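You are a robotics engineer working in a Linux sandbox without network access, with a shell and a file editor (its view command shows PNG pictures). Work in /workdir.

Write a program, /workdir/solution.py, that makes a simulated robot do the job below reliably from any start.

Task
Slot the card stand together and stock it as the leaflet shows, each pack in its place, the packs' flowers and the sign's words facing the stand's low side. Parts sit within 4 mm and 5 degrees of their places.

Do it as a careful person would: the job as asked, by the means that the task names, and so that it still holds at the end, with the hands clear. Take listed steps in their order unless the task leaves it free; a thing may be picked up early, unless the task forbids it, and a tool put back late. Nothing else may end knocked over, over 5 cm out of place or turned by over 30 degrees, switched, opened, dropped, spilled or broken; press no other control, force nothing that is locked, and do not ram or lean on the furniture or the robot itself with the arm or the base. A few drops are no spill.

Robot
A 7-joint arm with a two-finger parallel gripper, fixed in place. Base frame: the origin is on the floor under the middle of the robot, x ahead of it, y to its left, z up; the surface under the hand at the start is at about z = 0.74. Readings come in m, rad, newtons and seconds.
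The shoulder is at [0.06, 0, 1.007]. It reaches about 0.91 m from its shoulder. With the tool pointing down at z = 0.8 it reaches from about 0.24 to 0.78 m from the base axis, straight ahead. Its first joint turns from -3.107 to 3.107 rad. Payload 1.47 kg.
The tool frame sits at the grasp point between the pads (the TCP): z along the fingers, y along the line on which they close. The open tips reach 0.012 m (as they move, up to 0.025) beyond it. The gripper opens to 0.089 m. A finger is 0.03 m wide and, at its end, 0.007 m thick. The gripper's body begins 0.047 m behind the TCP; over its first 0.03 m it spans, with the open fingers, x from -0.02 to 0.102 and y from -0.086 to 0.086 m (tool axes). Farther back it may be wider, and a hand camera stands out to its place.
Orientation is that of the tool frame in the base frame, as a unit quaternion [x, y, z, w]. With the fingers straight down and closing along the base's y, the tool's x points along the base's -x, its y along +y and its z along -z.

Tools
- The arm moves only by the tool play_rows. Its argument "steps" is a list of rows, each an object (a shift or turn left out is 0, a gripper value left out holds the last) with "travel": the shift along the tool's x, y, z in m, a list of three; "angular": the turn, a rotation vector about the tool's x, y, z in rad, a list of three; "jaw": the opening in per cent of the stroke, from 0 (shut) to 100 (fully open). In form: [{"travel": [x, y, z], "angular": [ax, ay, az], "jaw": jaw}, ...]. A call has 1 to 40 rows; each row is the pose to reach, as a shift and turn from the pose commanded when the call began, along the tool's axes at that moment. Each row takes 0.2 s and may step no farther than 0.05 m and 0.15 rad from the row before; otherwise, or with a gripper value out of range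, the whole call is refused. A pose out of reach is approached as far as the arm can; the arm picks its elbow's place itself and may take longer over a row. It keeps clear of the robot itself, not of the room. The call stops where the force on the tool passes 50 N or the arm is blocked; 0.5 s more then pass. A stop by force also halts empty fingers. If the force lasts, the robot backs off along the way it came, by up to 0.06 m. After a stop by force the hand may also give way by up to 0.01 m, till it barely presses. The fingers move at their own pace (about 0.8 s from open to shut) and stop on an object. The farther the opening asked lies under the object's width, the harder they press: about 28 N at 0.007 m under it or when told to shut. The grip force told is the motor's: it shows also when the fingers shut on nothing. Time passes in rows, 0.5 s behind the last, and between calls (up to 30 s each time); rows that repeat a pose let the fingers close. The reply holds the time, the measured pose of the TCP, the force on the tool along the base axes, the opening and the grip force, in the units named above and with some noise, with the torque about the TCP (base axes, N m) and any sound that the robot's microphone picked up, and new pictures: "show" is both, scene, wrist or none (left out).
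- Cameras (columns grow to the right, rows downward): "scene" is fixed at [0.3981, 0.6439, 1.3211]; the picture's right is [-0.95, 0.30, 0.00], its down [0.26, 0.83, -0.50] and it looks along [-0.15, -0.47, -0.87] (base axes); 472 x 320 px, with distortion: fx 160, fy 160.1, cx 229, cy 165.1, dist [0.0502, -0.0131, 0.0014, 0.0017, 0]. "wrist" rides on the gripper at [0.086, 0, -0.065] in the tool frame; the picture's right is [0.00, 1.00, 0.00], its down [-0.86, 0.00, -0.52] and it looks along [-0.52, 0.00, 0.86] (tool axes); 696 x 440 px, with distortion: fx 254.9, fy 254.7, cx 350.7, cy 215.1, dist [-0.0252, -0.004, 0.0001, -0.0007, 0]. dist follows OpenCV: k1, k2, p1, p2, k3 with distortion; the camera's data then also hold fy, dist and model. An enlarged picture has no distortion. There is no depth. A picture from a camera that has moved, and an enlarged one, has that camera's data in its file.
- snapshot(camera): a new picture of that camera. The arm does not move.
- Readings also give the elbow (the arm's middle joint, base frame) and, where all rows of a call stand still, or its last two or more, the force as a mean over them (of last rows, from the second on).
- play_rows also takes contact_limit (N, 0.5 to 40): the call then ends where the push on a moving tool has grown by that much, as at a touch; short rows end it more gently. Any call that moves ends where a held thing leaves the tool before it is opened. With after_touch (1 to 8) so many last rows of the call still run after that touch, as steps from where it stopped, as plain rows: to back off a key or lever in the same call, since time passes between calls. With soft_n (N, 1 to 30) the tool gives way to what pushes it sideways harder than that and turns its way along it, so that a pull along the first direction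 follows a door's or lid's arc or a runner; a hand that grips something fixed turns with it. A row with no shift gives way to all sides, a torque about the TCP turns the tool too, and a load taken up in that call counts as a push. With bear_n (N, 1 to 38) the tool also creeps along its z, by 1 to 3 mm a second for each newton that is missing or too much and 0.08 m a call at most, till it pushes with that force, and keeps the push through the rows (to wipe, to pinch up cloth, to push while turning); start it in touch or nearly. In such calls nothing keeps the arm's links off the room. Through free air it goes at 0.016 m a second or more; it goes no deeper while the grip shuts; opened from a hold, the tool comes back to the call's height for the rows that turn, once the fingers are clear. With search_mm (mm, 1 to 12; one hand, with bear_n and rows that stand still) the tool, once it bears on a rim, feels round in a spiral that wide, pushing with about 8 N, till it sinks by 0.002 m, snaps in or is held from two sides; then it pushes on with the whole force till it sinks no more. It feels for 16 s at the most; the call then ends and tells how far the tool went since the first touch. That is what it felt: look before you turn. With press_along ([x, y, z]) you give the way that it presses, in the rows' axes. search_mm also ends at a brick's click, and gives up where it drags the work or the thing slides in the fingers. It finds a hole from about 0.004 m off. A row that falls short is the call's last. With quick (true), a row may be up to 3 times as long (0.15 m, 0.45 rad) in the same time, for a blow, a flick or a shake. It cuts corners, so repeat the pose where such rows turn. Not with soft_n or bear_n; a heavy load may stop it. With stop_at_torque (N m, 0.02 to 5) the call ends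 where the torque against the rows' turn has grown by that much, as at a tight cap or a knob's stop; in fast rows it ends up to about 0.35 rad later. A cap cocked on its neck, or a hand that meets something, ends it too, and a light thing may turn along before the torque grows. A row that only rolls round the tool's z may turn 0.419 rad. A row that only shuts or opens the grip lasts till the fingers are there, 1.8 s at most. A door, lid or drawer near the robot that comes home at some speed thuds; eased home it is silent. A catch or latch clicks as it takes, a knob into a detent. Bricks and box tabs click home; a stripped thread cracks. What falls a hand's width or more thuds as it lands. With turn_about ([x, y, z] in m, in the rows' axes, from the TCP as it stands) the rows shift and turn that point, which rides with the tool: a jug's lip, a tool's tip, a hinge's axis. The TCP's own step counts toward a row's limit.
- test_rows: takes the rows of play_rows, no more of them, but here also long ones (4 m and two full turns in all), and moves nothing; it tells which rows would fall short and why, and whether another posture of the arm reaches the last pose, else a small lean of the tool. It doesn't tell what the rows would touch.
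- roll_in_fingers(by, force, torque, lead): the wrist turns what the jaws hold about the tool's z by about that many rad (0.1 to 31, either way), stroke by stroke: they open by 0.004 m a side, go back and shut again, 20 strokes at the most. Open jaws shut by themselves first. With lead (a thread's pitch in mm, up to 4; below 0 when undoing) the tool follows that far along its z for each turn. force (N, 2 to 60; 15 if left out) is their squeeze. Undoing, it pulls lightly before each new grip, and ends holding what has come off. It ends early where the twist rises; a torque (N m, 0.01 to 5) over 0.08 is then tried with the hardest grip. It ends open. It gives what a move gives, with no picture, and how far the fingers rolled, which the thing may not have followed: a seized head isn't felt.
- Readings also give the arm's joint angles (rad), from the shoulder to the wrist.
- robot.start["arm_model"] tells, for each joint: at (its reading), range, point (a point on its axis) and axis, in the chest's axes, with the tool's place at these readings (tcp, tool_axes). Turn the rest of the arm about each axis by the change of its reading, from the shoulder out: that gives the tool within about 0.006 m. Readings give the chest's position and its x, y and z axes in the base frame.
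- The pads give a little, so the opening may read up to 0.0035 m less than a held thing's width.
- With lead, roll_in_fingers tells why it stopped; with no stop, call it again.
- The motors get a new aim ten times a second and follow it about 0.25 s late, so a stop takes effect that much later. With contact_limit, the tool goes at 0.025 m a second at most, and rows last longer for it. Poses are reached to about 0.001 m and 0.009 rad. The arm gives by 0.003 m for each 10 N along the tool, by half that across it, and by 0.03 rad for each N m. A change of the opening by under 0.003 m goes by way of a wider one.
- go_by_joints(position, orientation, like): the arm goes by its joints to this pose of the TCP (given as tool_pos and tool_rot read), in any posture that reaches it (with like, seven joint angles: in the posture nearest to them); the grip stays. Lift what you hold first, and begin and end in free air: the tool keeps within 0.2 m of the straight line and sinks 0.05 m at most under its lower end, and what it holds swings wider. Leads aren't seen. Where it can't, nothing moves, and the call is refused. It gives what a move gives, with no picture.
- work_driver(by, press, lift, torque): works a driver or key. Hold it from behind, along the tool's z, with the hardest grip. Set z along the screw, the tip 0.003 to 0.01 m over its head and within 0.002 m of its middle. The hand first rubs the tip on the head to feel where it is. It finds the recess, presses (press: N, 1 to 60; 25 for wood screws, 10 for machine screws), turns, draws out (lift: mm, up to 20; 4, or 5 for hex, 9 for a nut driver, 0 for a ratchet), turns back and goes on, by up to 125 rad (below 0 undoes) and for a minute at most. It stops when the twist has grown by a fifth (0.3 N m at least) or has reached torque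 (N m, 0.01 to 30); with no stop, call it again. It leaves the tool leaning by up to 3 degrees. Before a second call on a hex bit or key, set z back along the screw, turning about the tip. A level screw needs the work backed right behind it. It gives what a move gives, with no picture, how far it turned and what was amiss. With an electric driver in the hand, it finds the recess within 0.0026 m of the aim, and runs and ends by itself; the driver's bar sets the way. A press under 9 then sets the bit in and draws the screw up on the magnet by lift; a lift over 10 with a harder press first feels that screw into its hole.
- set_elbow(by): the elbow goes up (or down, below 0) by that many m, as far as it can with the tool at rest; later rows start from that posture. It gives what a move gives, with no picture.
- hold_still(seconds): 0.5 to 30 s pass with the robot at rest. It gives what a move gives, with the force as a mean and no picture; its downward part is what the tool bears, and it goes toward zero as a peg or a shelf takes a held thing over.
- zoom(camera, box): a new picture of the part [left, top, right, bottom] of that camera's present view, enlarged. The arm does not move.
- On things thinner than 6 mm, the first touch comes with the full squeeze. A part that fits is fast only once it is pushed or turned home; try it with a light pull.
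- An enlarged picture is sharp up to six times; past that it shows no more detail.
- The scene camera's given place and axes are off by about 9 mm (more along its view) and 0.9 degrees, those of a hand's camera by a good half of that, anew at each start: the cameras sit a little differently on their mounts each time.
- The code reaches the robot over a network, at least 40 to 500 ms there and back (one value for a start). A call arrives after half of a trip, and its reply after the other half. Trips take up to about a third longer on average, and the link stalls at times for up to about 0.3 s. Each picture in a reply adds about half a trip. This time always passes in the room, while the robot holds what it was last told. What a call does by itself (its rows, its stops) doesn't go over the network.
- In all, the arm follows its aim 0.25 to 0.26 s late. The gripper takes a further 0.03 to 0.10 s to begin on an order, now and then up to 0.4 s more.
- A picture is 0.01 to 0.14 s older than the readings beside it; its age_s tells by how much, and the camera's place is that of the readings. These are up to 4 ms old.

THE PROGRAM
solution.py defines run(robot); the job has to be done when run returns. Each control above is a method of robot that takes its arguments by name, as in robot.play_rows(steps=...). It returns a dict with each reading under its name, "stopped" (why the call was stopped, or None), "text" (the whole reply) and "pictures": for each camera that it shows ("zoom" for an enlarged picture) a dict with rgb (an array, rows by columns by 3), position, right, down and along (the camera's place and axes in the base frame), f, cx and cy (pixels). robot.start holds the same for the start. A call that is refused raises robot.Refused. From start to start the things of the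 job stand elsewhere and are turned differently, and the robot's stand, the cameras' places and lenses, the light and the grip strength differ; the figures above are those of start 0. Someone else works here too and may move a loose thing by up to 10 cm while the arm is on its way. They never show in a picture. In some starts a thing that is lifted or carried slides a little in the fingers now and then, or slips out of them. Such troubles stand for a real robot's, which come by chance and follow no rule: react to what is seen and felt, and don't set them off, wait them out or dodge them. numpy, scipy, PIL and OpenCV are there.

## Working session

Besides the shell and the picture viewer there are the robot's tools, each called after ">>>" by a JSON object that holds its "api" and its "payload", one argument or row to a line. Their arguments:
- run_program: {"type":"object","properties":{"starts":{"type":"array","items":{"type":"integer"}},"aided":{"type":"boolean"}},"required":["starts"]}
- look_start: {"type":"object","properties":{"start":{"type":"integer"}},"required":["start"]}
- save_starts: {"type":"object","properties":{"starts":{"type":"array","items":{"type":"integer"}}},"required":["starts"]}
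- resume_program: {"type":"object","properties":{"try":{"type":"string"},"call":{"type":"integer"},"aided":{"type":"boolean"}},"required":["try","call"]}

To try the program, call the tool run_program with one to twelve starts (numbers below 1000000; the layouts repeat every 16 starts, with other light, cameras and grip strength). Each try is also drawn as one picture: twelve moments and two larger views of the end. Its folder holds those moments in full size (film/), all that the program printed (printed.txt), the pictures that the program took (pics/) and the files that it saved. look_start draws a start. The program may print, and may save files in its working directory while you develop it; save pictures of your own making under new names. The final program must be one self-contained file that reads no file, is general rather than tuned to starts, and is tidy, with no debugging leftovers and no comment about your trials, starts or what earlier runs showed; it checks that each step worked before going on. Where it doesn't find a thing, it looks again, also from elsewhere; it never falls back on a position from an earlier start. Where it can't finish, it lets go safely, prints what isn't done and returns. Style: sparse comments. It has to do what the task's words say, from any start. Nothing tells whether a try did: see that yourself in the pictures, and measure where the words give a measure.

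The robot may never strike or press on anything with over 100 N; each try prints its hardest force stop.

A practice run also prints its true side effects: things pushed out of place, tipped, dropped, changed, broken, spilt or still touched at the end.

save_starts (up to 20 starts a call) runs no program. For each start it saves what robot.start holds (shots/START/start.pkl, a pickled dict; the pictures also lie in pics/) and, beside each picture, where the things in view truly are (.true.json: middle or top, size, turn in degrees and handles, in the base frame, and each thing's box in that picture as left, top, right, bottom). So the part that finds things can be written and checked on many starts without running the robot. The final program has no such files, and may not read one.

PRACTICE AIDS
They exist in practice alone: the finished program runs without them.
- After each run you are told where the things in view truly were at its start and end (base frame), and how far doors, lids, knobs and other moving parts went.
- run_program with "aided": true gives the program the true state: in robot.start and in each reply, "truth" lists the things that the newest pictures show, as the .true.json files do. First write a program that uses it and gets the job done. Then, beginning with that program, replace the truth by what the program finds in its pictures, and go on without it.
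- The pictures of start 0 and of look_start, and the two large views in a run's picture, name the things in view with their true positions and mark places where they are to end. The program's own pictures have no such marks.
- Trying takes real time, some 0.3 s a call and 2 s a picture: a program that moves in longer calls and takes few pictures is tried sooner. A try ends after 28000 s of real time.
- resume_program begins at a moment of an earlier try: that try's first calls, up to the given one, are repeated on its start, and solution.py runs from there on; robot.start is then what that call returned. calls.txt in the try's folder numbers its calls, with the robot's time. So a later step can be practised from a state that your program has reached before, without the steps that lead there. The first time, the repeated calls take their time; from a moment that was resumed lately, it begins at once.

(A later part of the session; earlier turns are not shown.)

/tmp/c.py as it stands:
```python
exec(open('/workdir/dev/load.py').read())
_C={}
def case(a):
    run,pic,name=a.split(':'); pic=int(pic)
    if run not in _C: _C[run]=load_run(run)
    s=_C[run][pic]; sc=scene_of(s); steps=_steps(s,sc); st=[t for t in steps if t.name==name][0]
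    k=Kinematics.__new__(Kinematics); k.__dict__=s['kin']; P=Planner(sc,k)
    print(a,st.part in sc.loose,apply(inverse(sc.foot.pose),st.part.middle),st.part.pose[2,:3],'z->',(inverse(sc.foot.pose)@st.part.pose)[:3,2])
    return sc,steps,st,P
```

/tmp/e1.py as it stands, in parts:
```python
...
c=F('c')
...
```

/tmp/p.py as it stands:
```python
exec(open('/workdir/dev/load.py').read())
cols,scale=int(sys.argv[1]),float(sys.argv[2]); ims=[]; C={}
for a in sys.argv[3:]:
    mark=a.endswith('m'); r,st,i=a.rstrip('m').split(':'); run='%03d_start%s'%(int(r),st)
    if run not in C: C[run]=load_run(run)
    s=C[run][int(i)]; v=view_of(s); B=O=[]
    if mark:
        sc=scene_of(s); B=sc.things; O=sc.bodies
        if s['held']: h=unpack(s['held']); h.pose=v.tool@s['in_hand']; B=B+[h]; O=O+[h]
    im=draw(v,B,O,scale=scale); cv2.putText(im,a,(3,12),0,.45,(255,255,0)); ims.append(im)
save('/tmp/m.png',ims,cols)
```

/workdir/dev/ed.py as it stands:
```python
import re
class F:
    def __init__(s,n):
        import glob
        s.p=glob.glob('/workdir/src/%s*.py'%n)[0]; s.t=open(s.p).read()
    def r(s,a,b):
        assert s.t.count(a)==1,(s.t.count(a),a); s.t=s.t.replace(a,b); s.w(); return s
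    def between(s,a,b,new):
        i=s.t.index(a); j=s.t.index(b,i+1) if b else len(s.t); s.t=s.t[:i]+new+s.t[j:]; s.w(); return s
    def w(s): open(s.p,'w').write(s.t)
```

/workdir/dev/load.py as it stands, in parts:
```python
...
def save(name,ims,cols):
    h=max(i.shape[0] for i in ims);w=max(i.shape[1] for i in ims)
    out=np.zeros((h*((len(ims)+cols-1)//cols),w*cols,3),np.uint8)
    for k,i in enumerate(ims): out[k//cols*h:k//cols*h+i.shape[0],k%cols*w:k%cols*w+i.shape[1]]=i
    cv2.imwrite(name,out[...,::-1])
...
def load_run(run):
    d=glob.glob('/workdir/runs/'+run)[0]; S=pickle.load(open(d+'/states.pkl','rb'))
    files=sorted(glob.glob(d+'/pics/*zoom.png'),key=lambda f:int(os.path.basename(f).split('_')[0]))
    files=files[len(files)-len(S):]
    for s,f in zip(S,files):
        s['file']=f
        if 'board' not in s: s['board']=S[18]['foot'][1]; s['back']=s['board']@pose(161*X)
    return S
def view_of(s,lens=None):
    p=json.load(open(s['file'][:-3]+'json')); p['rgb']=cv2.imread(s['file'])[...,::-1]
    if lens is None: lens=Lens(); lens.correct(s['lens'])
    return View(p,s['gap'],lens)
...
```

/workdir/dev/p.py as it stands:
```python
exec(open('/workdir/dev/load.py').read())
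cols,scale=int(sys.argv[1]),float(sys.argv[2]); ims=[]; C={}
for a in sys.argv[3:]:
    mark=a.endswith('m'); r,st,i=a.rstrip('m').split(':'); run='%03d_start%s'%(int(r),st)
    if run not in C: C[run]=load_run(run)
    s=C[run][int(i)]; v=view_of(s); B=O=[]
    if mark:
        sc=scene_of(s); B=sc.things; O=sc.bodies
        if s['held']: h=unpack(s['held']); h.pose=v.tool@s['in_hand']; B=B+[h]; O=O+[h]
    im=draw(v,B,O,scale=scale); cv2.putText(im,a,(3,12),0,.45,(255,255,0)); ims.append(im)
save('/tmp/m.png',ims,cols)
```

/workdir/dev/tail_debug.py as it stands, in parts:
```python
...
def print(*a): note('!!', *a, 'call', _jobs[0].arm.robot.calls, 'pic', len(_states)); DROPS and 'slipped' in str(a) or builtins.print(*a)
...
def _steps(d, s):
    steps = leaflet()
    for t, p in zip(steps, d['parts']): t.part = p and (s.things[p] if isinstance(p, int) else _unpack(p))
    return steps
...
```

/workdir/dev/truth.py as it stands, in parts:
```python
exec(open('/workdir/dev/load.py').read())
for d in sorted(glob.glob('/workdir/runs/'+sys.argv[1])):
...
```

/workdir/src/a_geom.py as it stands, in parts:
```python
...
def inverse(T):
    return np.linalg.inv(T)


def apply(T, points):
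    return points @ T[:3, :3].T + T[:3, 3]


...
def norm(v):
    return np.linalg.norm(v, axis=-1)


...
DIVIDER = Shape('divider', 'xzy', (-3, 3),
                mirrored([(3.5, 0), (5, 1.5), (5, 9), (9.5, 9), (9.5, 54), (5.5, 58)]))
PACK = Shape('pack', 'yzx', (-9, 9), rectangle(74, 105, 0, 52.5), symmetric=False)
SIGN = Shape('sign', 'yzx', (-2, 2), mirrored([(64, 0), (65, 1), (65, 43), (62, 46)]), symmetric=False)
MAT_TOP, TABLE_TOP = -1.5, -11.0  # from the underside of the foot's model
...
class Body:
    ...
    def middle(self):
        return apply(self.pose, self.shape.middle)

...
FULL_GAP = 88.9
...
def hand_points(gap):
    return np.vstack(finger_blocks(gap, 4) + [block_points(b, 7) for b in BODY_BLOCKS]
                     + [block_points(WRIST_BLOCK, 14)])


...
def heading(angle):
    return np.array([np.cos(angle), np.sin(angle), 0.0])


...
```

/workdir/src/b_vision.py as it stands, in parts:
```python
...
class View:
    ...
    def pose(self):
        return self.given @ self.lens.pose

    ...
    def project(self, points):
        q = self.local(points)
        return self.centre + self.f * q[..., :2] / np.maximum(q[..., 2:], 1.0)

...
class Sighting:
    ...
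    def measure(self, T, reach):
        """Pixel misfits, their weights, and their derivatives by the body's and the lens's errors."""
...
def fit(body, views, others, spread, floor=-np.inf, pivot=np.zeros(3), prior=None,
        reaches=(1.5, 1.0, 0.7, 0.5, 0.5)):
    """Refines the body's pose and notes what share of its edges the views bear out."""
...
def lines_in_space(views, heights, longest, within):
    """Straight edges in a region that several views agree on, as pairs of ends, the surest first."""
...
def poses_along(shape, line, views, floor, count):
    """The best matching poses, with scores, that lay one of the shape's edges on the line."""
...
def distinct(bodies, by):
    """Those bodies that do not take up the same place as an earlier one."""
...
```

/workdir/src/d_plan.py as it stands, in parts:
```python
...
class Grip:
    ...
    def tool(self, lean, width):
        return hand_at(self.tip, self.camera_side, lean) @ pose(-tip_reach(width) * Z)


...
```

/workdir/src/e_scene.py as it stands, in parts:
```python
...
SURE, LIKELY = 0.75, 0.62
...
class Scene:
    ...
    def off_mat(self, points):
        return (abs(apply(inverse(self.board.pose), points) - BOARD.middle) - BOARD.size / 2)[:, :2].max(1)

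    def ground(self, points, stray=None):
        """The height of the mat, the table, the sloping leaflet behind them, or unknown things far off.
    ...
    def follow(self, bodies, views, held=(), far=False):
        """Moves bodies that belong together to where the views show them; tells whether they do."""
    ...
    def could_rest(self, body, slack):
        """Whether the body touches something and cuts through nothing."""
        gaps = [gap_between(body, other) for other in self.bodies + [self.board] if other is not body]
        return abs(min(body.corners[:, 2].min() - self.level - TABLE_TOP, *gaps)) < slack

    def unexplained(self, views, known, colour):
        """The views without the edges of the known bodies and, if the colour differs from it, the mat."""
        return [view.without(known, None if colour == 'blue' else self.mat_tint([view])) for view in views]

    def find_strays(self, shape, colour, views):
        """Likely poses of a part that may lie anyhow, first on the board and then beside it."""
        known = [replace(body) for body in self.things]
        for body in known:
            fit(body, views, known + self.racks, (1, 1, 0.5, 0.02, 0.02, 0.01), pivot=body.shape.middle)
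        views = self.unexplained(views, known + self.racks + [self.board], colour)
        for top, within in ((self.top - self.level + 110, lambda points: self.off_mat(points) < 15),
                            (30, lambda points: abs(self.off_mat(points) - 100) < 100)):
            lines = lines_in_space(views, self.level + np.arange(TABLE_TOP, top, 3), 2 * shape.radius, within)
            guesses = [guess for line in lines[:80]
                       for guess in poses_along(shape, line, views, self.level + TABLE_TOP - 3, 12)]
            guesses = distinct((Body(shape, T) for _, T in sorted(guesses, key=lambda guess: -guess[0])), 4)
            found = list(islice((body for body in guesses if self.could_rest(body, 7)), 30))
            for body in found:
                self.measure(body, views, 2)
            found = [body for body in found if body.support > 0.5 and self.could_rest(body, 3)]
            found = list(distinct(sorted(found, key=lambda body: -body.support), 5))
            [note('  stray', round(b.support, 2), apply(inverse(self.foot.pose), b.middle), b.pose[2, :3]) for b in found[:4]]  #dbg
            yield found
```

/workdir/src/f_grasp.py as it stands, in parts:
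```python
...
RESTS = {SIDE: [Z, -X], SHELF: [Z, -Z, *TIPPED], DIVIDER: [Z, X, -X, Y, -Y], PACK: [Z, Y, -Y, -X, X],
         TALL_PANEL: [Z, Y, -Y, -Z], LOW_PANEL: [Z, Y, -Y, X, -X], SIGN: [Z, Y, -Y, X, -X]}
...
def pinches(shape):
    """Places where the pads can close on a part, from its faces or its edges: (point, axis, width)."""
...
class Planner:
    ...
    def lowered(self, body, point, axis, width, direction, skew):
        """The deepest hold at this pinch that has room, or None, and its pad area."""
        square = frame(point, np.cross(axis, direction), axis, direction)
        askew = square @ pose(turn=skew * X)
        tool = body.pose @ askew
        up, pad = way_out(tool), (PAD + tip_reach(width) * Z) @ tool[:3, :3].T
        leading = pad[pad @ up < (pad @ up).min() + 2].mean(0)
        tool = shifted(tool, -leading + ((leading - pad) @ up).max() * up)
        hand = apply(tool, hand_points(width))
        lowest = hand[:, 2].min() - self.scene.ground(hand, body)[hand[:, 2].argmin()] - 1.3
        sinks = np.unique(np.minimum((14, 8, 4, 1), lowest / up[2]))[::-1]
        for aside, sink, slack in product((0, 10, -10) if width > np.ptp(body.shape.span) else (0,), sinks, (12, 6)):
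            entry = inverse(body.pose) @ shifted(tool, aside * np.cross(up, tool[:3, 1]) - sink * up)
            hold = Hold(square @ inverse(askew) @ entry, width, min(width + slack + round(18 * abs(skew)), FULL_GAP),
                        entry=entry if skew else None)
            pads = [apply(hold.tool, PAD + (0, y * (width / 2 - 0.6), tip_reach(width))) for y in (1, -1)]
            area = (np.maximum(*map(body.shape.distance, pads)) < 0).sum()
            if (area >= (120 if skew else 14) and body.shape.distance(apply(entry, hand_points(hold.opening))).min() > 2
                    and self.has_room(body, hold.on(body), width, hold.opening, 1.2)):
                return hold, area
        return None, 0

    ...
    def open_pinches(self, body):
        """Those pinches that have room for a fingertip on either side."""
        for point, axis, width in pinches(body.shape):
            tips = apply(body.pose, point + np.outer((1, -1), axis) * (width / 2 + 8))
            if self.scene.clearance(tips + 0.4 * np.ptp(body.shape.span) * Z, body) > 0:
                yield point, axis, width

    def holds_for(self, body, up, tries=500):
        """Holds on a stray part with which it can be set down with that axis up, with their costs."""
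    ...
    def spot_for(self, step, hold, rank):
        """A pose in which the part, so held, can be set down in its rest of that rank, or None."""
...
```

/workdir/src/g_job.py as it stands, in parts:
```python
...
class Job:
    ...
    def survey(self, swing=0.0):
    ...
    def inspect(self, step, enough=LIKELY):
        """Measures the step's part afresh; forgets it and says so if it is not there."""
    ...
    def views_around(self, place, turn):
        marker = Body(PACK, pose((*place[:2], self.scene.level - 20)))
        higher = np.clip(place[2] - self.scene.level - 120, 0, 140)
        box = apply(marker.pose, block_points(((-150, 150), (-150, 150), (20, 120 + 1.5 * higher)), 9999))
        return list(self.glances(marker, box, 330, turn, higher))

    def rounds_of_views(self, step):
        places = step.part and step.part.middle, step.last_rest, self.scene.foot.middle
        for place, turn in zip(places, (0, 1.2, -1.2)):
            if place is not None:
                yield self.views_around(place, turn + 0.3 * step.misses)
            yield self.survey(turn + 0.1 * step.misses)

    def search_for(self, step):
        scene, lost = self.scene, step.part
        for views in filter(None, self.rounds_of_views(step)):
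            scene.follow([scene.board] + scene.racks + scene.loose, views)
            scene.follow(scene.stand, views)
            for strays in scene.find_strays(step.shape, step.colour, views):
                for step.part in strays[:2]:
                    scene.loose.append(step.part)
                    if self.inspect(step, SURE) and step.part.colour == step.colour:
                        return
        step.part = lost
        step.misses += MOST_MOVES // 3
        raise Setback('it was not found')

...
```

View /workdir/runs/030_start265/film.png

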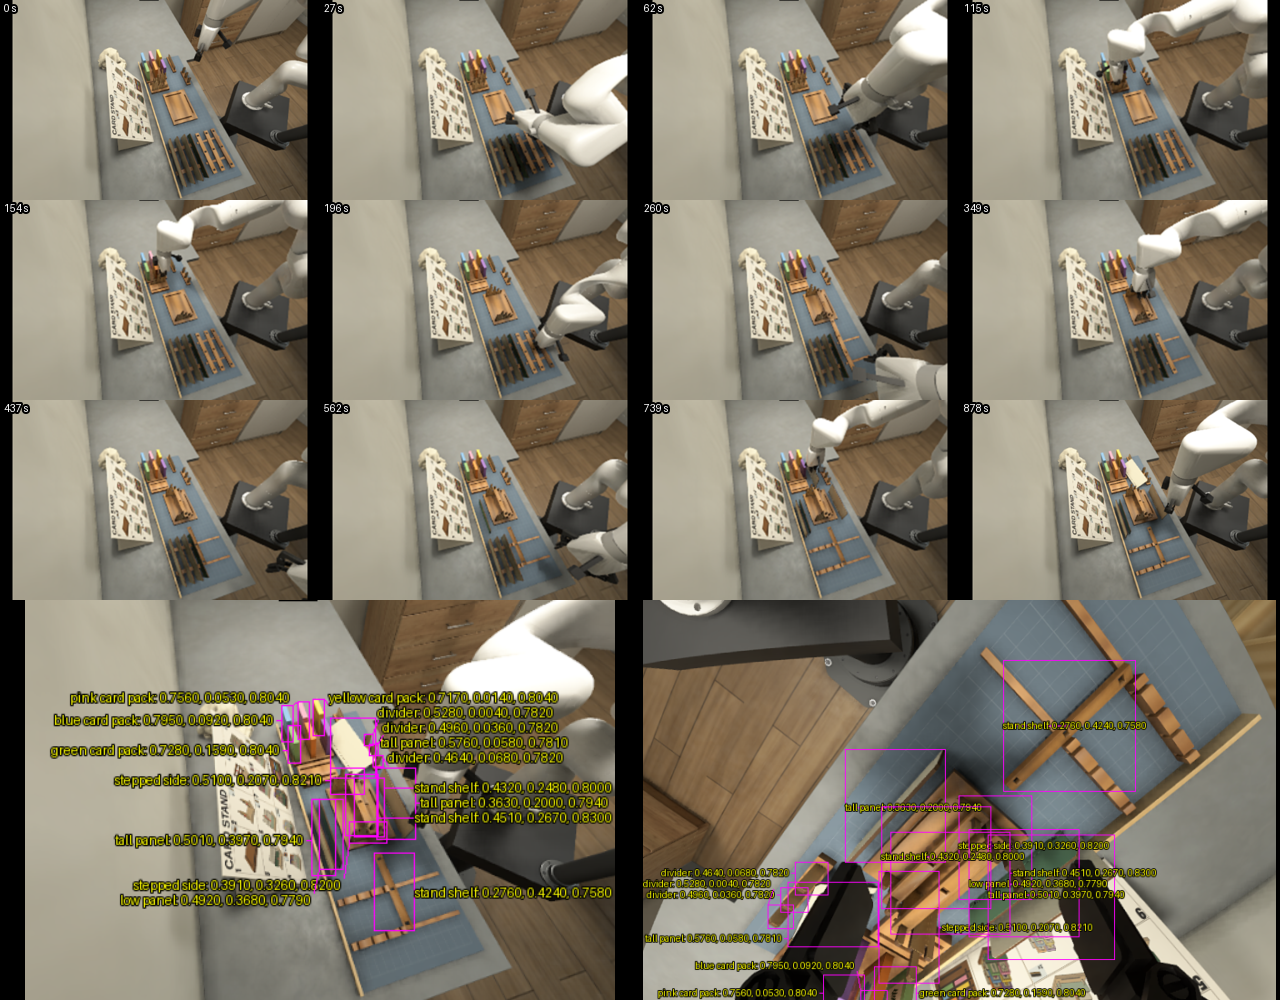

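```bash
cd /workdir && cat > /tmp/h4.py <<'E'
exec(open('/tmp/c.py').read())
for a in sys.argv[1:]:
    sc,steps,st,P=case(a); b=st.part
    print('pinches',len(pinches(b.shape)),'open',len(list(P.open_pinches(b))))
    for rank,up in enumerate(RESTS[st.shape][:3]):
        t=time.time(); H=list(islice(P.holds_for(b,up),30)); print(up,len(H),round(time.time()-t),[ (h.tool[:3,3].round().tolist(),h.width) for _,h in H[:4]])
        for _,h in H[:2]: print('    spot',P.spot_for(st,h,rank) is not None)
E
python3 /tmp/h4.py '030_start265:112:back shelf' '030_start265:80:back shelf'; sed -n 130,314p src/a_geom.py
```

```text
030_start265:112:back shelf True [-12.98 235.5    7.44] [0.46 0.   0.89] z-> [0.46 0.   0.89]
pinches 48 open 43
[0. 0. 1.] 0 5 []
[-0. -0. -1.] 0 0 []
[0.77 0.   0.64] 0 5 []
030_start265:80:back shelf True [-12.69 234.96   7.01] [ 0.45 -0.    0.89] z-> [0.45 0.   0.89]
pinches 48 open 35
[0. 0. 1.] 0 2 []
[-0. -0. -1.] 0 0 []
[0.77 0.   0.64] 0 2 []
                                  loop is self.loops[0]))
        self.long_edges = [e[:2] @ self.basis for e in edges if norm(e[1] - e[0]) > 25]
        rows = []
        for a, b, first, second, outer in edges:
            length = norm(b - a)
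            count = int(np.ceil(min(length / 1.2, 3 + length / 5)))
            for s in (np.arange(count) + 0.5) / count:
                rows.append([*(a + s * (b - a)), *unit(b - a), *first, *second, outer])
        rows = np.array(rows)
        self.points, self.tangents, self.first, self.second = (
            rows[:, i:i + 3] @ self.basis for i in (0, 3, 6, 9))
        self.outer = rows[:, 12] > 0

    def _planar_distance(self, q):
        cell = np.rint((q[..., :2] - self.origin) * self.grid).astype(int)
        rows, columns = self.map.shape
        return self.map[cell[..., 1].clip(0, rows - 1), cell[..., 0].clip(0, columns - 1)]

    def distance(self, points):
        q = points @ self.basis.T
        a = self._planar_distance(q)
        b = np.maximum(self.span[0] - q[..., 2], q[..., 2] - self.span[1])
        return np.where((a > 0) & (b > 0), np.hypot(a, b), np.maximum(a, b))

    def hides(self, points, eye):
        q = points @ self.basis.T
        way = eye @ self.basis.T - q + 1e-9
        a, b = (self.low + 0.15 - q) / way, (self.high - 0.15 - q) / way
        enter = np.maximum(np.minimum(a, b).max(1), 0)
        leave = np.minimum(np.maximum(a, b).min(1), 1)
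        hit = enter < leave
        s = enter[hit, None] + (leave - enter)[hit, None] * np.linspace(0, 1, 24)
        inside = self._planar_distance(q[hit, None] + s[..., None] * way[hit, None]) < -0.1
        hit[hit] = inside.any(1)
        return hit


def rectangle(width, height, x=0.0, y=0.0):
    return [(x + i * width / 2, y + j * height / 2) for i, j in ((-1, -1), (1, -1), (1, 1), (-1, 1))]


def mirrored(half):
    return half + [(-a, b) for a, b in half[::-1]]


def crest(right, left, top, bevel):
    return [(right, top - bevel), (right - bevel, top), (left + bevel, top), (left, top - bevel)]


def rack(top, outline, slots=()):
    return Shape('rack', 'xyz', (MAT_TOP, top), outline, slots)


def side_outline():
    line = [(-52, 0), (52, 0)] + crest(52, 41.25, 102, 1.5) + [(41.25, 88)]
    for middle, step, slot in ((26, 102, 58), (0, 72, 28), (-26, 42, 28)):
        tread = crest(middle + 10.75, middle - 10.75, step, 1.5)
        tab = [(middle + 5, step)] + crest(middle + 5, middle - 5, step + 33, 2) + [(middle - 5, step)]
        line += [(middle + 10.75, step - 14)] + tread[:2] + tab + tread[2:] + [(middle - 10.75, slot)]
    return line + [(-41.25, 28)] + crest(-41.25, -52, 42, 1.5)


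def panel_outline(height):
    notch = [(77.65, 0), (80.15, 2.5), (80.15, 10), (86.85, 10), (86.85, 2.5), (89.35, 0)]
    return mirrored(notch + [(100, 0), (100, height - 5), (95, height)])


FOOT = Shape('foot', 'xyz', (0, 16), rectangle(146, 210, -9),
             [rectangle(105, 7, 0, 83.5), rectangle(105, 7, 0, -83.5), rectangle(5, 131, -69)],
             symmetric=False)
SIDE = Shape('side', 'xzy', (-3, 3), side_outline(), symmetric=False)
SHELF = Shape('shelf', 'xyz', (0, 9), rectangle(20.6, 196),
              [rectangle(11, 7, 0, y) for y in (-83.5, 0, 83.5)])
TALL_PANEL = Shape('tall panel', 'yzx', (-2, 2), panel_outline(91))
LOW_PANEL = Shape('low panel', 'yzx', (-2, 2), panel_outline(61))
DIVIDER = Shape('divider', 'xzy', (-3, 3),
                mirrored([(3.5, 0), (5, 1.5), (5, 9), (9.5, 9), (9.5, 54), (5.5, 58)]))
PACK = Shape('pack', 'yzx', (-9, 9), rectangle(74, 105, 0, 52.5), symmetric=False)
SIGN = Shape('sign', 'yzx', (-2, 2), mirrored([(64, 0), (65, 1), (65, 43), (62, 46)]), symmetric=False)

MAT_TOP, TABLE_TOP = -1.5, -11.0  # from the underside of the foot's model
BOARD = Shape('board', 'xyz', (TABLE_TOP, MAT_TOP), rectangle(322, 840, -4))
COMB_SLOTS, COMBS = (13, 50, 87, 124), (230, 330)
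COMB = [(138, 18)] + [(x + 2.7 * side, z) for x in COMB_SLOTS[::-1]
                      for side, z in ((1, 18), (1, 1), (-1, 1), (-1, 18))] + [(-1, 18), (-1, MAT_TOP), (138, MAT_TOP)]
RACKS = [rack(20, rectangle(8, 840, 151)),
         rack(14, rectangle(144, 187, 64.8, -319.5),
              [rectangle(20.6, 77, x, y) for x in (9.8, 64.8, 119.8) for y in (-272, -367)]),
         rack(18, rectangle(122, 80, 68, -175), [rectangle(108, 7.5, 68, y) for y in (-152, -198)]),
         rack(12, rectangle(24, 148, -78.2, -339), [rectangle(5.2, 132, -78.2, -339)]),
         rack(10, rectangle(28, 120, -131.2, -195), [rectangle(11.3, 7.3, -131.2, y) for y in (-150, -195, -240)]),
         *(rack(6, rectangle(130, 10, -85, y)) for y in COMBS),
         *(Shape('rack', 'xzy', (y - 8, y + 8), COMB) for y in COMBS)]


@dataclass(eq=False)
class Body:
    shape: Shape
    pose: np.ndarray
    colour: str = ''
    support: float = 0.0
    riders: tuple = ()

    @property
    def middle(self):
        return apply(self.pose, self.shape.middle)

    @property
    def corners(self):
        return apply(self.pose, self.shape.corners)

    @property
    def points(self):
        return apply(self.pose, self.shape.points)

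    def distance(self, points):
        return self.shape.distance(apply(inverse(self.pose), points))

    @property
    def twins(self):
        """Its models that are turned over and yet look the same."""
        return [self.flipped(flip) for flip in FLIPS[:4 if self.shape is SHELF else 1 + self.shape.symmetric]]

    def flipped(self, flip):
        return replace(self, pose=self.pose @ pose(self.shape.middle) @ flip @ pose(-self.shape.middle))


def in_sight(points, eye, bodies):
    seen = np.ones(len(points), bool)
    for body in bodies:
        if seen.any():
            back = inverse(body.pose)
            seen[seen] = ~body.shape.hides(apply(back, points[seen]), apply(back, eye))
    return seen


# ---------------------------------------------------------------- the hand

FULL_GAP = 88.9
CAMERA = frame((86, 0, -65), Y, (-0.856, 0, -0.517), (-0.517, 0, 0.856))
CLEAR_RAY = unit(np.array([-0.28, 0, 0.96]))
FINGER_BLOCKS = [((-12, 12), (0, 6.5), (-3, 0)), ((-15.5, 15.5), (0, 6.5), (-39, -3)),
                 ((-8, 8), (6, 13), (-39, -7)), ((-13, 13), (2, 17), (-50, -39)),
                 ((-13, 13), (2, 26), (-70, -53)), ((-8, 8), (4, 38), (-70, -57)),
                 ((-8, 8), (38, 51), (-75, -60))]
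BODY_BLOCKS = [((-25, 25), (-48, 48), (-80, -47)), ((-37, 37), (-48, 48), (-160, -80)),
               ((-66, -36), (-16, 16), (-120, -78)), ((70, 108), (-22, 22), (-98, -62))]
WRIST_BLOCK = ((-48, 48), (-48, 48), (-300, -160))
PAD = np.array([(x, 0, z) for x in np.arange(-15, 16) for z in np.arange(-30, 1) if abs(x) <= 12 - z], float)


def tip_reach(gap):
    return np.sqrt(55 ** 2 - (gap / 2 - 9) ** 2) - 29.5


def block_points(block, spacing):
    axes = [np.linspace(a, b, int((b - a) / spacing) + 2) for a, b in block]
    points = np.stack(np.meshgrid(*axes), -1).reshape(-1, 3)
    return points[((points == points.min(0)) | (points == points.max(0))).any(1)]


def finger_blocks(gap, spacing):
    return [(block_points(block, spacing) + (0, gap / 2, tip_reach(gap))) * (1, side, 1)
            for block in FINGER_BLOCKS for side in (1, -1)]


@lru_cache(maxsize=64)
def hand_points(gap):
    return np.vstack(finger_blocks(gap, 4) + [block_points(b, 7) for b in BODY_BLOCKS]
                     + [block_points(WRIST_BLOCK, 14)])


def hand_at(at, camera_side, lean):
    """Tool pose that points down, leaning away from the camera's side by so many degrees."""
    c, s = np.cos(np.radians(lean)), np.sin(np.radians(lean))
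    x, z = camera_side * c + Z * s, camera_side * s - Z * c
    return frame(at, x, np.cross(z, x), z)


def heading(angle):
    return np.array([np.cos(angle), np.sin(angle), 0.0])


def viewpoint(target, camera_side, lean, distance):
    return hand_at(target, camera_side, lean) @ pose(-CAMERA[:3, 3] - distance * CLEAR_RAY)
```

```bash
cd /workdir && python3 dev/p.py 4 0.62 030:107:103 030:107:104 030:107:105 030:107:106 030:107:107 030:107:108 030:107:109 030:107:110
```

```text
(no output)
```

View /tmp/m.png

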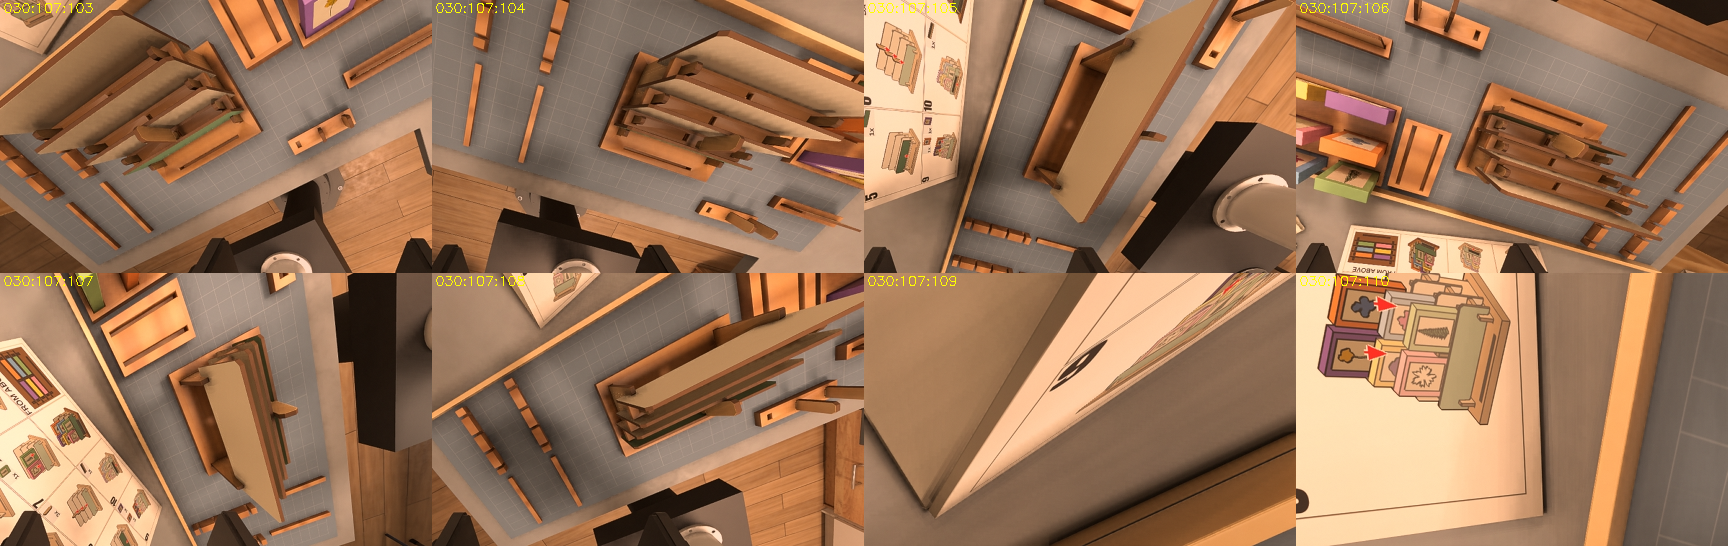

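```bash
cd /workdir && cat > /tmp/s1.py <<'E'
exec(open('/workdir/dev/load.py').read())
S=load_run('030_start107')
for i in range(100,112): print(i,S[i]['who'][-3:])
sc=scene_of(S[109]); sc.loose=[b for b in sc.loose if sc.off_mat(b.middle[None])[0]<0]
print([ (b.shape.name,apply(inverse(sc.foot.pose),b.middle)) for b in sc.loose if b.shape is DIVIDER])
tr=[t for s in S[102:109] for t in (s['truth'] or []) if 'divider' in t['name'] and t['centre'][2]>.8]; print(tr[0])
V=[view_of(s) for s in S[102:109]]
known = [replace(body) for body in sc.things]
for body in known: fit(body, V, known + sc.racks, (1, 1, 0.5, 0.02, 0.02, 0.01), pivot=body.shape.middle)
U=sc.unexplained(V,known+sc.racks+[sc.board],'')
c=np.array(tr[0]['centre'])*1000
t=time.time(); L=lines_in_space(U, sc.level + np.arange(TABLE_TOP, sc.top-sc.level+110, 3), 2*DIVIDER.radius, lambda p: sc.off_mat(p)<15); print(len(L),time.time()-t)
for k,l in enumerate(L):
    if norm(l-c).max()<36: print(k,(l-c).round().tolist(),norm(l[0]-l[1]).round())
ims=[]
for v in U:
    im=v.rgb.copy(); im[v.free==0]//=2; p=v.project(c).astype(int); im=np.pad(im,((99,99),(99,99),(0,0)))[p[1]+39:p[1]+159,p[0]+39:p[0]+159]; ims.append(cv2.resize(im,None,fx=3,fy=3))
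save('/tmp/m.png',ims,4)
E
python3 /tmp/s1.py
```

```text
100 ['complete', 'advance', 'look_again']
101 ['advance', 'pick', 'close_up']
102 ['complete', 'recover', 'find_stand']
103 ['views_around', 'glances', 'look_at']
104 ['views_around', 'glances', 'look_at']
105 ['views_around', 'glances', 'look_at']
106 ['views_around', 'glances', 'look_at']
107 ['views_around', 'glances', 'look_at']
108 ['views_around', 'glances', 'look_at']
109 ['inspect', 'glances', 'look_at']
110 ['inspect', 'glances', 'look_at']
111 ['inspect', 'glances', 'look_at']
[('divider', array([-130.89, -195.35,   30.76])), ('divider', array([-130.78, -240.56,   30.75]))]
{'name': 'divider', 'centre': [0.43, -0.038, 0.851], 'size': [0.019, 0.006, 0.058], 'yaw': -2.0, 'tilt': 11, 'foot_top_z': [0.82, 0.881]}
899 11.553503036499023
35 [[-2.0, -2.0, 31.0], [11.0, -2.0, 31.0]] 13.0
45 [[5.0, -2.0, 31.0], [10.0, -2.0, 28.0]] 6.0
63 [[-5.0, -2.0, 28.0], [-5.0, 3.0, 28.0]] 5.0
95 [[-3.0, 4.0, 31.0], [9.0, 4.0, 28.0]] 13.0
122 [[13.0, 6.0, 25.0], [4.0, 6.0, 28.0]] 10.0
158 [[-5.0, 4.0, 25.0], [-11.0, 4.0, -8.0]] 34.0
161 [[-1.0, 5.0, 16.0], [-8.0, 4.0, 19.0]] 8.0
187 [[-2.0, 4.0, 31.0], [6.0, 6.0, 28.0]] 9.0
192 [[5.0, -2.0, 31.0], [-2.0, -2.0, 31.0]] 7.0
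236 [[14.0, -2.0, 25.0], [5.0, -2.0, 31.0]] 10.0
282 [[2.0, 6.0, 28.0], [11.0, 6.0, 19.0]] 12.0
288 [[-7.0, 5.0, 10.0], [-6.0, 4.0, 19.0]] 9.0
391 [[10.0, 4.0, 28.0], [0.0, 5.0, 31.0]] 10.0
422 [[12.0, -2.0, 31.0], [14.0, -2.0, 25.0]] 6.0
451 [[-7.0, 4.0, 16.0], [-12.0, 4.0, -11.0]] 27.0
459 [[13.0, 3.0, -20.0], [13.0, 1.0, -5.0]] 15.0
501 [[-6.0, -6.0, 13.0], [-5.0, -3.0, 25.0]] 12.0
567 [[5.0, -20.0, 13.0], [6.0, -19.0, 25.0]] 12.0
649 [[-15.0, -6.0, 1.0], [-11.0, -1.0, 4.0]] 7.0
724 [[13.0, -15.0, -17.0], [11.0, -17.0, -26.0]] 9.0
```

View /tmp/m.png

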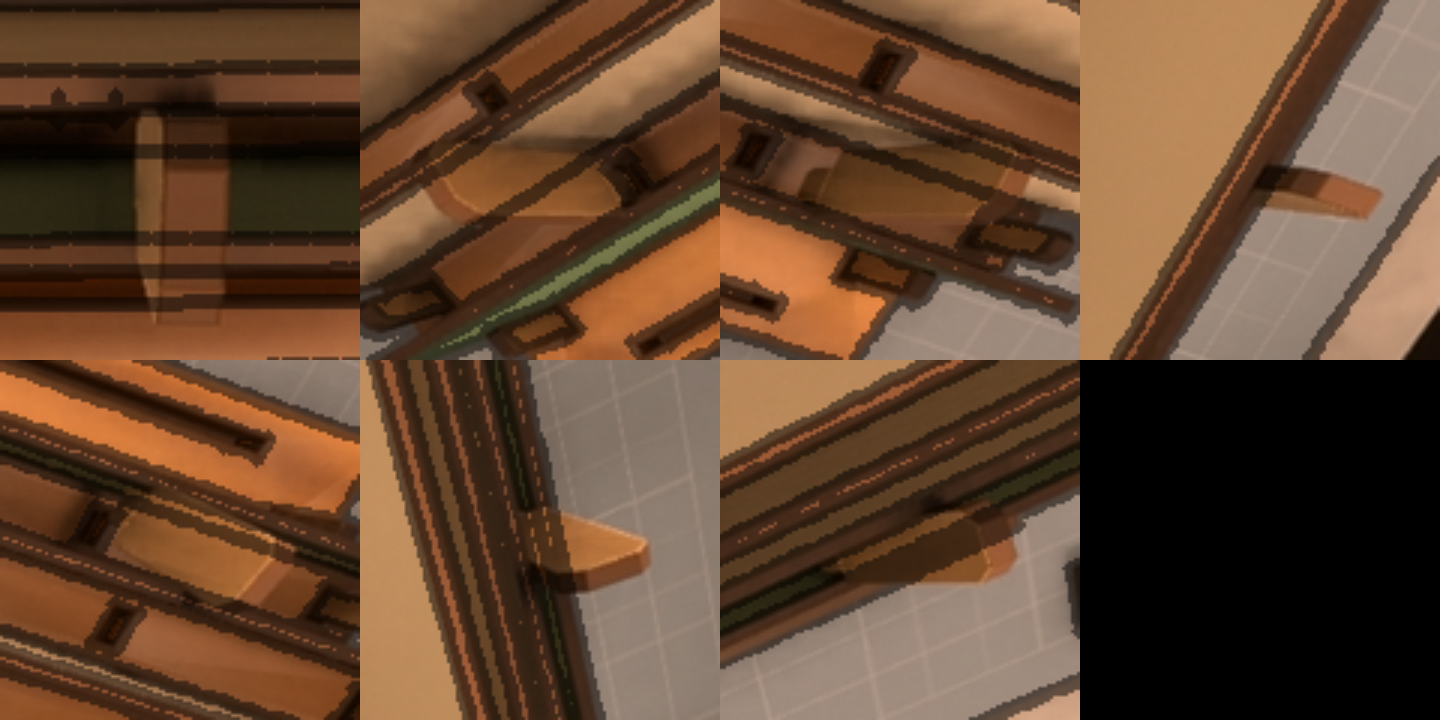

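```bash
cd /workdir && cat > /tmp/s2.py <<'E'
exec(open('/tmp/s1.py').read().split("t=time.time()")[0].replace("for i in range(100,112): print(i,S[i]['who'][-3:])",""))
print([ (p[0],apply(p[1],DIVIDER.middle)) for p in S[103]['parts'] if isinstance(p,tuple)],c)
for R in (50,75,110):
    t=time.time(); L=lines_in_space(U[1:], sc.level + np.arange(TABLE_TOP, sc.top-sc.level+110, 3), 2*DIVIDER.radius, lambda p: norm((p-c)[:,:2])<R); print(len(L),time.time()-t)
    guesses = [g for line in L[:80] for g in poses_along(DIVIDER, line, U[1:], sc.level + TABLE_TOP - 3, 12)]
    guesses = list(islice(distinct((Body(DIVIDER, T) for _, T in sorted(guesses, key=lambda guess: -guess[0])), 4),400))
    ok=[b for b in guesses if sc.could_rest(b,7)]
    print([(k,(b.middle-c).round().tolist()) for k,b in enumerate(ok) if norm(b.middle-c)<10])
    for b in ok[:30]: sc.measure(b,U[1:],2)
    for b in sorted(ok[:30],key=lambda b:-b.support)[:4]: print('  ',round(b.support,2),(b.middle-c).round(),b.pose[2,:3],sc.could_rest(b,3), round(fit(replace(b),V[1:],sc.bodies,(1,1,1,.01,.01,.01)),2))
b=Body(DIVIDER,pose(c,np.radians(11)*Y)@pose(-DIVIDER.middle)); sc.measure(b,U[1:],2); print('true',b.support,b.middle-c,b.pose[2,:3],sc.could_rest(b,3),[round(fit(replace(b),[v],sc.bodies,(1,1,1,.01,.01,.01)),2) for v in U+V])
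E
python3 /tmp/s2.py
```

```text
[('divider', array([-130.89, -195.35,   30.76])), ('divider', array([-130.78, -240.56,   30.75]))]
{'name': 'divider', 'centre': [0.43, -0.038, 0.851], 'size': [0.019, 0.006, 0.058], 'yaw': -2.0, 'tilt': 11, 'foot_top_z': [0.82, 0.881]}
[('divider', array([426.57, -28.24, 853.4 ]))] [430. -38. 851.]
193 1.4832382202148438
[(0, [1.0, 2.0, 1.0]), (1, [2.0, -4.0, 3.0]), (2, [1.0, -2.0, 3.0]), (3, [1.0, -4.0, -2.0]), (4, [1.0, 2.0, 3.0]), (5, [-0.0, 1.0, -2.0]), (6, [-0.0, 0.0, 1.0]), (9, [3.0, -2.0, 2.0]), (11, [0.0, -3.0, -2.0]), (12, [4.0, 5.0, -0.0]), (14, [2.0, 3.0, 6.0]), (15, [-0.0, -0.0, 3.0]), (17, [-1.0, -1.0, -2.0]), (18, [3.0, -2.0, 7.0]), (19, [-6.0, 0.0, -3.0]), (23, [5.0, 5.0, 5.0]), (28, [2.0, -0.0, 1.0]), (30, [-6.0, 3.0, -3.0]), (34, [6.0, 7.0, 0.0]), (41, [3.0, 2.0, -1.0]), (52, [-7.0, -2.0, -3.0])]
   0.88 [-1.  1.  1.] [-0.19 -0.01  0.98] True 0.9
   0.88 [-1.  1.  1.] [-0.19 -0.01  0.98] True 0.89
   0.88 [-1.  1.  1.] [-0.19 -0.01  0.98] True 0.9
   0.88 [-1.  1.  1.] [-0.19 -0.01  0.98] True 0.9
328 2.0002362728118896
[(7, [1.0, 2.0, 3.0]), (8, [-0.0, 1.0, -2.0]), (10, [-0.0, -0.0, 3.0]), (12, [-1.0, -1.0, -2.0])]
   0.88 [-1.  1.  1.] [-0.19 -0.01  0.98] True 0.9
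   0.88 [-1.  1.  1.] [-0.19 -0.01  0.98] True 0.89
   0.6 [-1.  0.  1.] [ 0.1  -0.03 -0.99] True 0.56
   0.58 [-1.  1.  2.] [ 0.18 -0.01 -0.98] True 0.56
499 3.1998789310455322
[]
   0.5 [ 42. -82. -92.] [0.62 0.23 0.75] False 0.46
   0.5 [ 38. -89. -90.] [-0.56 -0.04  0.83] False 0.56
   0.49 [ 76. -40. -82.] [-0.98  0.18  0.12] False 0.48
   0.48 [ 76. -35. -71.] [ 0.92  0.36 -0.16] True 0.49
true 0.8789525857563926 [-0.8   0.88  0.74] [-0.19 -0.01  0.98] True [0.92, 0.82, 0.82, 0.82, 0.86, 0.91, 0.89, 0.93, 0.84, 0.86, 0.83, 0.92, 0.93, 0.91]
```

```bash
cd /workdir && python3 - <<'E'
exec(open('dev/ed.py').read())
f=F('f')
f.r("""        hand = apply(tool, hand_points(width))
        lowest = hand[:, 2].min() - self.scene.ground(hand, body)[hand[:, 2].argmin()] - 1.3
        sinks = np.unique(np.minimum((14, 8, 4, 1), lowest / up[2]))[::-1]
""","""        hands = [apply(tool, hand_points(gap)) for gap in (width, min(width + 6, FULL_GAP))]
        lowest = np.array([hand[hand[:, 2].argmin()] for hand in hands])
        deepest = np.minimum.accumulate(lowest[:, 2] - self.scene.ground(lowest, body) - 1.3) / up[2]
        sinks = np.unique(np.minimum.outer((14, 8, 4, 1), deepest))[::-1]
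""")
e=F('e')
e.between("    def find_strays(","            lines = lines_in_space",'''    def regions(self, place, reach):
        """Where to seek a lost part, as a height and a test: at the place, on the board, beside it, round the place."""
        def around(centre):
            return top, lambda points: norm((points - centre)[:, :2]) < reach

        top = self.top - self.level + 110
        return [around(place), (top, lambda points: self.off_mat(points) < 15),
                (30, lambda points: abs(self.off_mat(points) - 100) < 100),
                *(around(place + 1.3 * reach * heading(k * np.pi / 3)) for k in range(6) if reach < 100)]

    def find_strays(self, shape, colour, place, views):
        """Likely poses of a part that may lie anyhow, region by region."""
        known = [replace(body) for body in self.things]
        for body in known:
            fit(body, views, known + self.racks, (1, 1, 0.5, 0.02, 0.02, 0.01), pivot=body.shape.middle)
        views = self.unexplained(views, known + self.racks + [self.board], colour)
        for top, within in self.regions(place, shape.radius + 30):
''')
g=F('g')
g.between("    def rounds_of_views(","        step.part = lost",'''    def rounds_of_views(self, step):
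        places = [place for place in (step.part and step.part.middle, step.last_rest) if place is not None]
        for place, turn in zip(places + [self.scene.foot.middle] * 3, (0, 1.2, -1.2)):
            yield place, self.views_around(place, turn + 0.3 * step.misses)
            yield place, self.survey(turn + 0.1 * step.misses)

    def search_for(self, step):
        scene, lost, ruled_out = self.scene, step.part, []
        for place, views in self.rounds_of_views(step):
            scene.follow([scene.board] + scene.racks + scene.loose, views)
            scene.follow(scene.stand, views)
            for strays in scene.find_strays(step.shape, step.colour, place, views):
                for step.part in strays[:2]:
                    if step.part.support > SURE or all(norm(step.part.middle - other) > 8 for other in ruled_out):
                        ruled_out.append(step.part.middle)
                        scene.loose.append(step.part)
                        if self.inspect(step, SURE) and step.part.colour == step.colour:
                            return
''')
E
python3 /tmp/h3.py '030_start265:112:back shelf' '030_start265:78:back shelf'; grep -n "seen" runs/030_start107/log.txt | sed -n '14,200p' | awk '{print $3}' | sort -n | tail -8 | tr '\n' ' '
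```

```text
030_start265:112:back shelf True [-12.98 235.5    7.44] [0.46 0.   0.89] z-> [0.46 0.   0.89]
   turn 20.75 27  rank 0 [-12. 281.   3.] [ 0. -0.  1.] 3 s
   FIT
030_start265:78:back shelf True [-12.75 235.08   7.04] [0.45 0.   0.89] z-> [0.45 0.   0.89]
   STUCK 11 s
0.76 0.76 0.8 0.83 0.95 0.95 0.96 0.97 
```

```bash
cd /workdir && python3 - <<'E'
exec(open('/workdir/dev/load.py').read())
S=load_run('030_start265')
for i in range(76,98): print(i,S[i]['who'][-3:],bool(S[i]['held']),end='; ')
E
echo; python3 /tmp/h3.py '030_start265:83:back shelf' '030_start265:88:back shelf'; grep -n "seen" runs/030_start107/log.txt | awk '$3>0.7' | sed -n '12,30p' | cut -c1-100
```

```text
76 ['inspect', 'glances', 'look_at'] False; 77 ['inspect', 'glances', 'look_at'] False; 78 ['inspect', 'glances', 'look_at'] False; 79 ['inspect', 'glances', 'look_at'] False; 80 ['inspect', 'glances', 'look_at'] False; 81 ['inspect', 'glances', 'look_at'] False; 82 ['inspect', 'glances', 'look_at'] False; 83 ['inspect', 'glances', 'look_at'] False; 84 ['inspect', 'glances', 'look_at'] False; 85 ['inspect', 'glances', 'look_at'] False; 86 ['inspect', 'glances', 'look_at'] False; 87 ['inspect', 'glances', 'look_at'] False; 88 ['inspect', 'glances', 'look_at'] False; 89 ['inspect', 'glances', 'look_at'] False; 90 ['inspect', 'glances', 'look_at'] False; 91 ['inspect', 'glances', 'look_at'] False; 92 ['inspect', 'glances', 'look_at'] False; 93 ['inspect', 'glances', 'look_at'] False; 94 ['inspect', 'glances', 'look_at'] False; 95 ['inspect', 'glances', 'look_at'] False; 96 ['inspect', 'glances', 'look_at'] False; 97 ['complete', 'recover', 'find_stand'] False; 
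030_start265:83:back shelf True [-12.83 234.77   7.01] [ 0.45 -0.    0.89] z-> [ 0.45 -0.    0.89]
   STUCK 10 s
030_start265:88:back shelf True [-12.79 234.86   7.02] [ 0.45 -0.    0.89] z-> [ 0.45 -0.    0.89]
   turn 20.75 27  rank 0 [ -38. -224.    3.] [-0.  0.  1.] 5 s
   FIT
277:  seen 0.71 [ 144.25 -270.2    -9.55] [ 12.16   2.   -31.28]
340:  seen 0.73 [ -56.59 -349.32  -39.38] [-81.51 -44.68 -44.85]
341:  seen 0.76 [ -53.27 -350.53  -35.32] [-79.14 -68.55 -57.31]
344:  seen 0.73 [ -55.29 -292.93  -38.96] [ 55.28  88.8  -88.16]
345:  seen 0.83 [ -54.8  -290.7   -43.12] [ 63.37  77.5  -77.46]
346:  seen 0.8 [ -54.8  -290.7   -43.12] [ 63.37  77.5  -77.46]
349:  seen 0.95 [  -8.67 -339.71   -1.15] [-0.08  0.34 -0.07]
350:  seen 0.97 [  -8.74 -339.44   -0.87] [0.14 0.26 0.02]
404:  seen 0.76 [ 264.27 -102.94  -39.53] [ 88.39  30.98 -13.12]
604:  seen 0.95 [ -38.77 -154.27  -76.29] [ 0.06 -0.22 -0.2 ]
605:  seen 0.96 [ -38.84 -154.42  -76.42] [-0.01 -0.24 -0.54]
```

```bash
cd /workdir && cat > /tmp/s3.py <<'E'
exec(open('/workdir/dev/load.py').read())
note=lambda *a:None
KEY={'side':'side','shelf':'shelf','tall panel':'tall','low panel':'low','divider':'divider','pack':'pack','sign':'sign'}
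for run in sys.argv[1:]:
    try: S=load_run(run)
    except Exception: continue
    n=0
    for i in range(20,len(S)-1):
        if 'views_around' in S[i]['who'] and 'views_around' not in S[i-1]['who'] and 'find_stand' in S[i-1]['who']:
            j=i
            while j<len(S) and 'views_around' in S[j]['who']: j+=1
            sc=scene_of(S[i]); st=[t for t in _steps(S[i],sc) if t.name==S[i]['step']][0]
            if st.part is None or st.part in sc.things or (n and last==st.name): continue
            n+=1; last=st.name
            if st.shape not in (DIVIDER,PACK,SIGN): continue
            V=[view_of(s) for s in S[i:j]]
            sc.follow([sc.board]+sc.racks+sc.loose,V); sc.follow(sc.stand,V)
            tr=[np.array(t['centre'])*1000 for s in S[i:j+12] for t in (s['truth'] or []) if KEY[st.shape.name] in t['name']]
            tr=[c for c in tr if all(norm(c-b.middle)>8 for b in sc.things if b.shape is st.shape)]
            out=[]; t0=time.time()
            for k,found in enumerate(sc.find_strays(st.shape,st.colour,st.part.middle,V)):
                hit=[any(norm(b.middle-c)<7 for c in tr) for b in found[:2]]
                out.append(','.join(('T' if h else 'f')+'%.2f'%b.support for b,h in zip(found,hit)) or '-')
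                if any(hit): break
            print(run,i,st.name,'far %d'%norm((tr[0]-st.part.middle)[:2]) if tr else 'notruth',' '.join(out),'%ds'%(time.time()-t0),flush=True)
E
R=($(ls runs | grep -E '^(020|021|022|023|030)_')); (timeout 1500 python3 /tmp/s3.py $(printf '%s\n' "${R[@]}" | sed -n '1~2p') > /tmp/o1 2>&1 &) ; timeout 1500 python3 /tmp/s3.py $(printf '%s\n' "${R[@]}" | sed -n '2~2p') > /tmp/o2 2>&1; while pgrep -f 'python3 /tmp/s3.py 0' >/dev/null; do sleep 3; done; cat /tmp/o1 /tmp/o2
```

```text
Still running in the background as job /tmp/bash_jobs.1000/abe709492641 (pid 22506).
```

```bash
sleep 60; pgrep -af s3.py | cut -c1-80; cat /tmp/o1 /tmp/o2
```

```text
22513 timeout 1500 python3 /tmp/s3.py 020_start32 020_start36 021_start48 021_st
22520 timeout 1500 python3 /tmp/s3.py 020_start35 020_start38 021_start51 021_st
020_start32 189 green pack far 78 - T0.94,f0.53 52s
020_start36 148 front divider far 74 f0.61 T0.82,T0.70 39s
020_start36 183 back divider far 19 T0.86,T0.62 20s
020_start36 211 green pack far 23 T0.92 23s
020_start36 232 yellow pack far 134 - T0.94,T0.86 49s
020_start36 289 purple pack notruth f0.92,f0.64 f0.92,f0.64 f0.69,f0.63 f0.91,f0.57 f0.69,f0.63 - - - f0.91,f0.56 162s
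020_start36 320 sign notruth f0.94 f0.94 - - - f0.51 - - f0.93,f0.62 173s
020_start35 224 front divider far 86 - T0.91,T0.80 39s
020_start35 255 back divider far 19 T0.95,T0.78 16s
020_start35 275 pink pack far 74 T0.94 22s
020_start35 307 green pack far 63 T0.95,T0.82 14s
020_start35 326 yellow pack far 130 T0.94,f0.63 21s
020_start35 383 blue pack far 20 T0.90,T0.58 14s
020_start38 179 front divider far 29 T0.87 14s
020_start38 203 middle divider far 113 f0.60,f0.58 T0.88,T0.65 33s
020_start38 230 back divider far 33 T0.88,T0.66 13s
020_start38 372 purple pack notruth f0.90 f0.89,f0.69 f0.67,f0.66 f0.67,f0.61 f0.67,f0.66 - - f0.90 f0.90,f0.69 166s
021_start53 214 purple pack notruth f0.93,f0.58 f0.93,f0.59 f0.56 f0.56 f0.92 - f0.92 f0.93 - 141s
```

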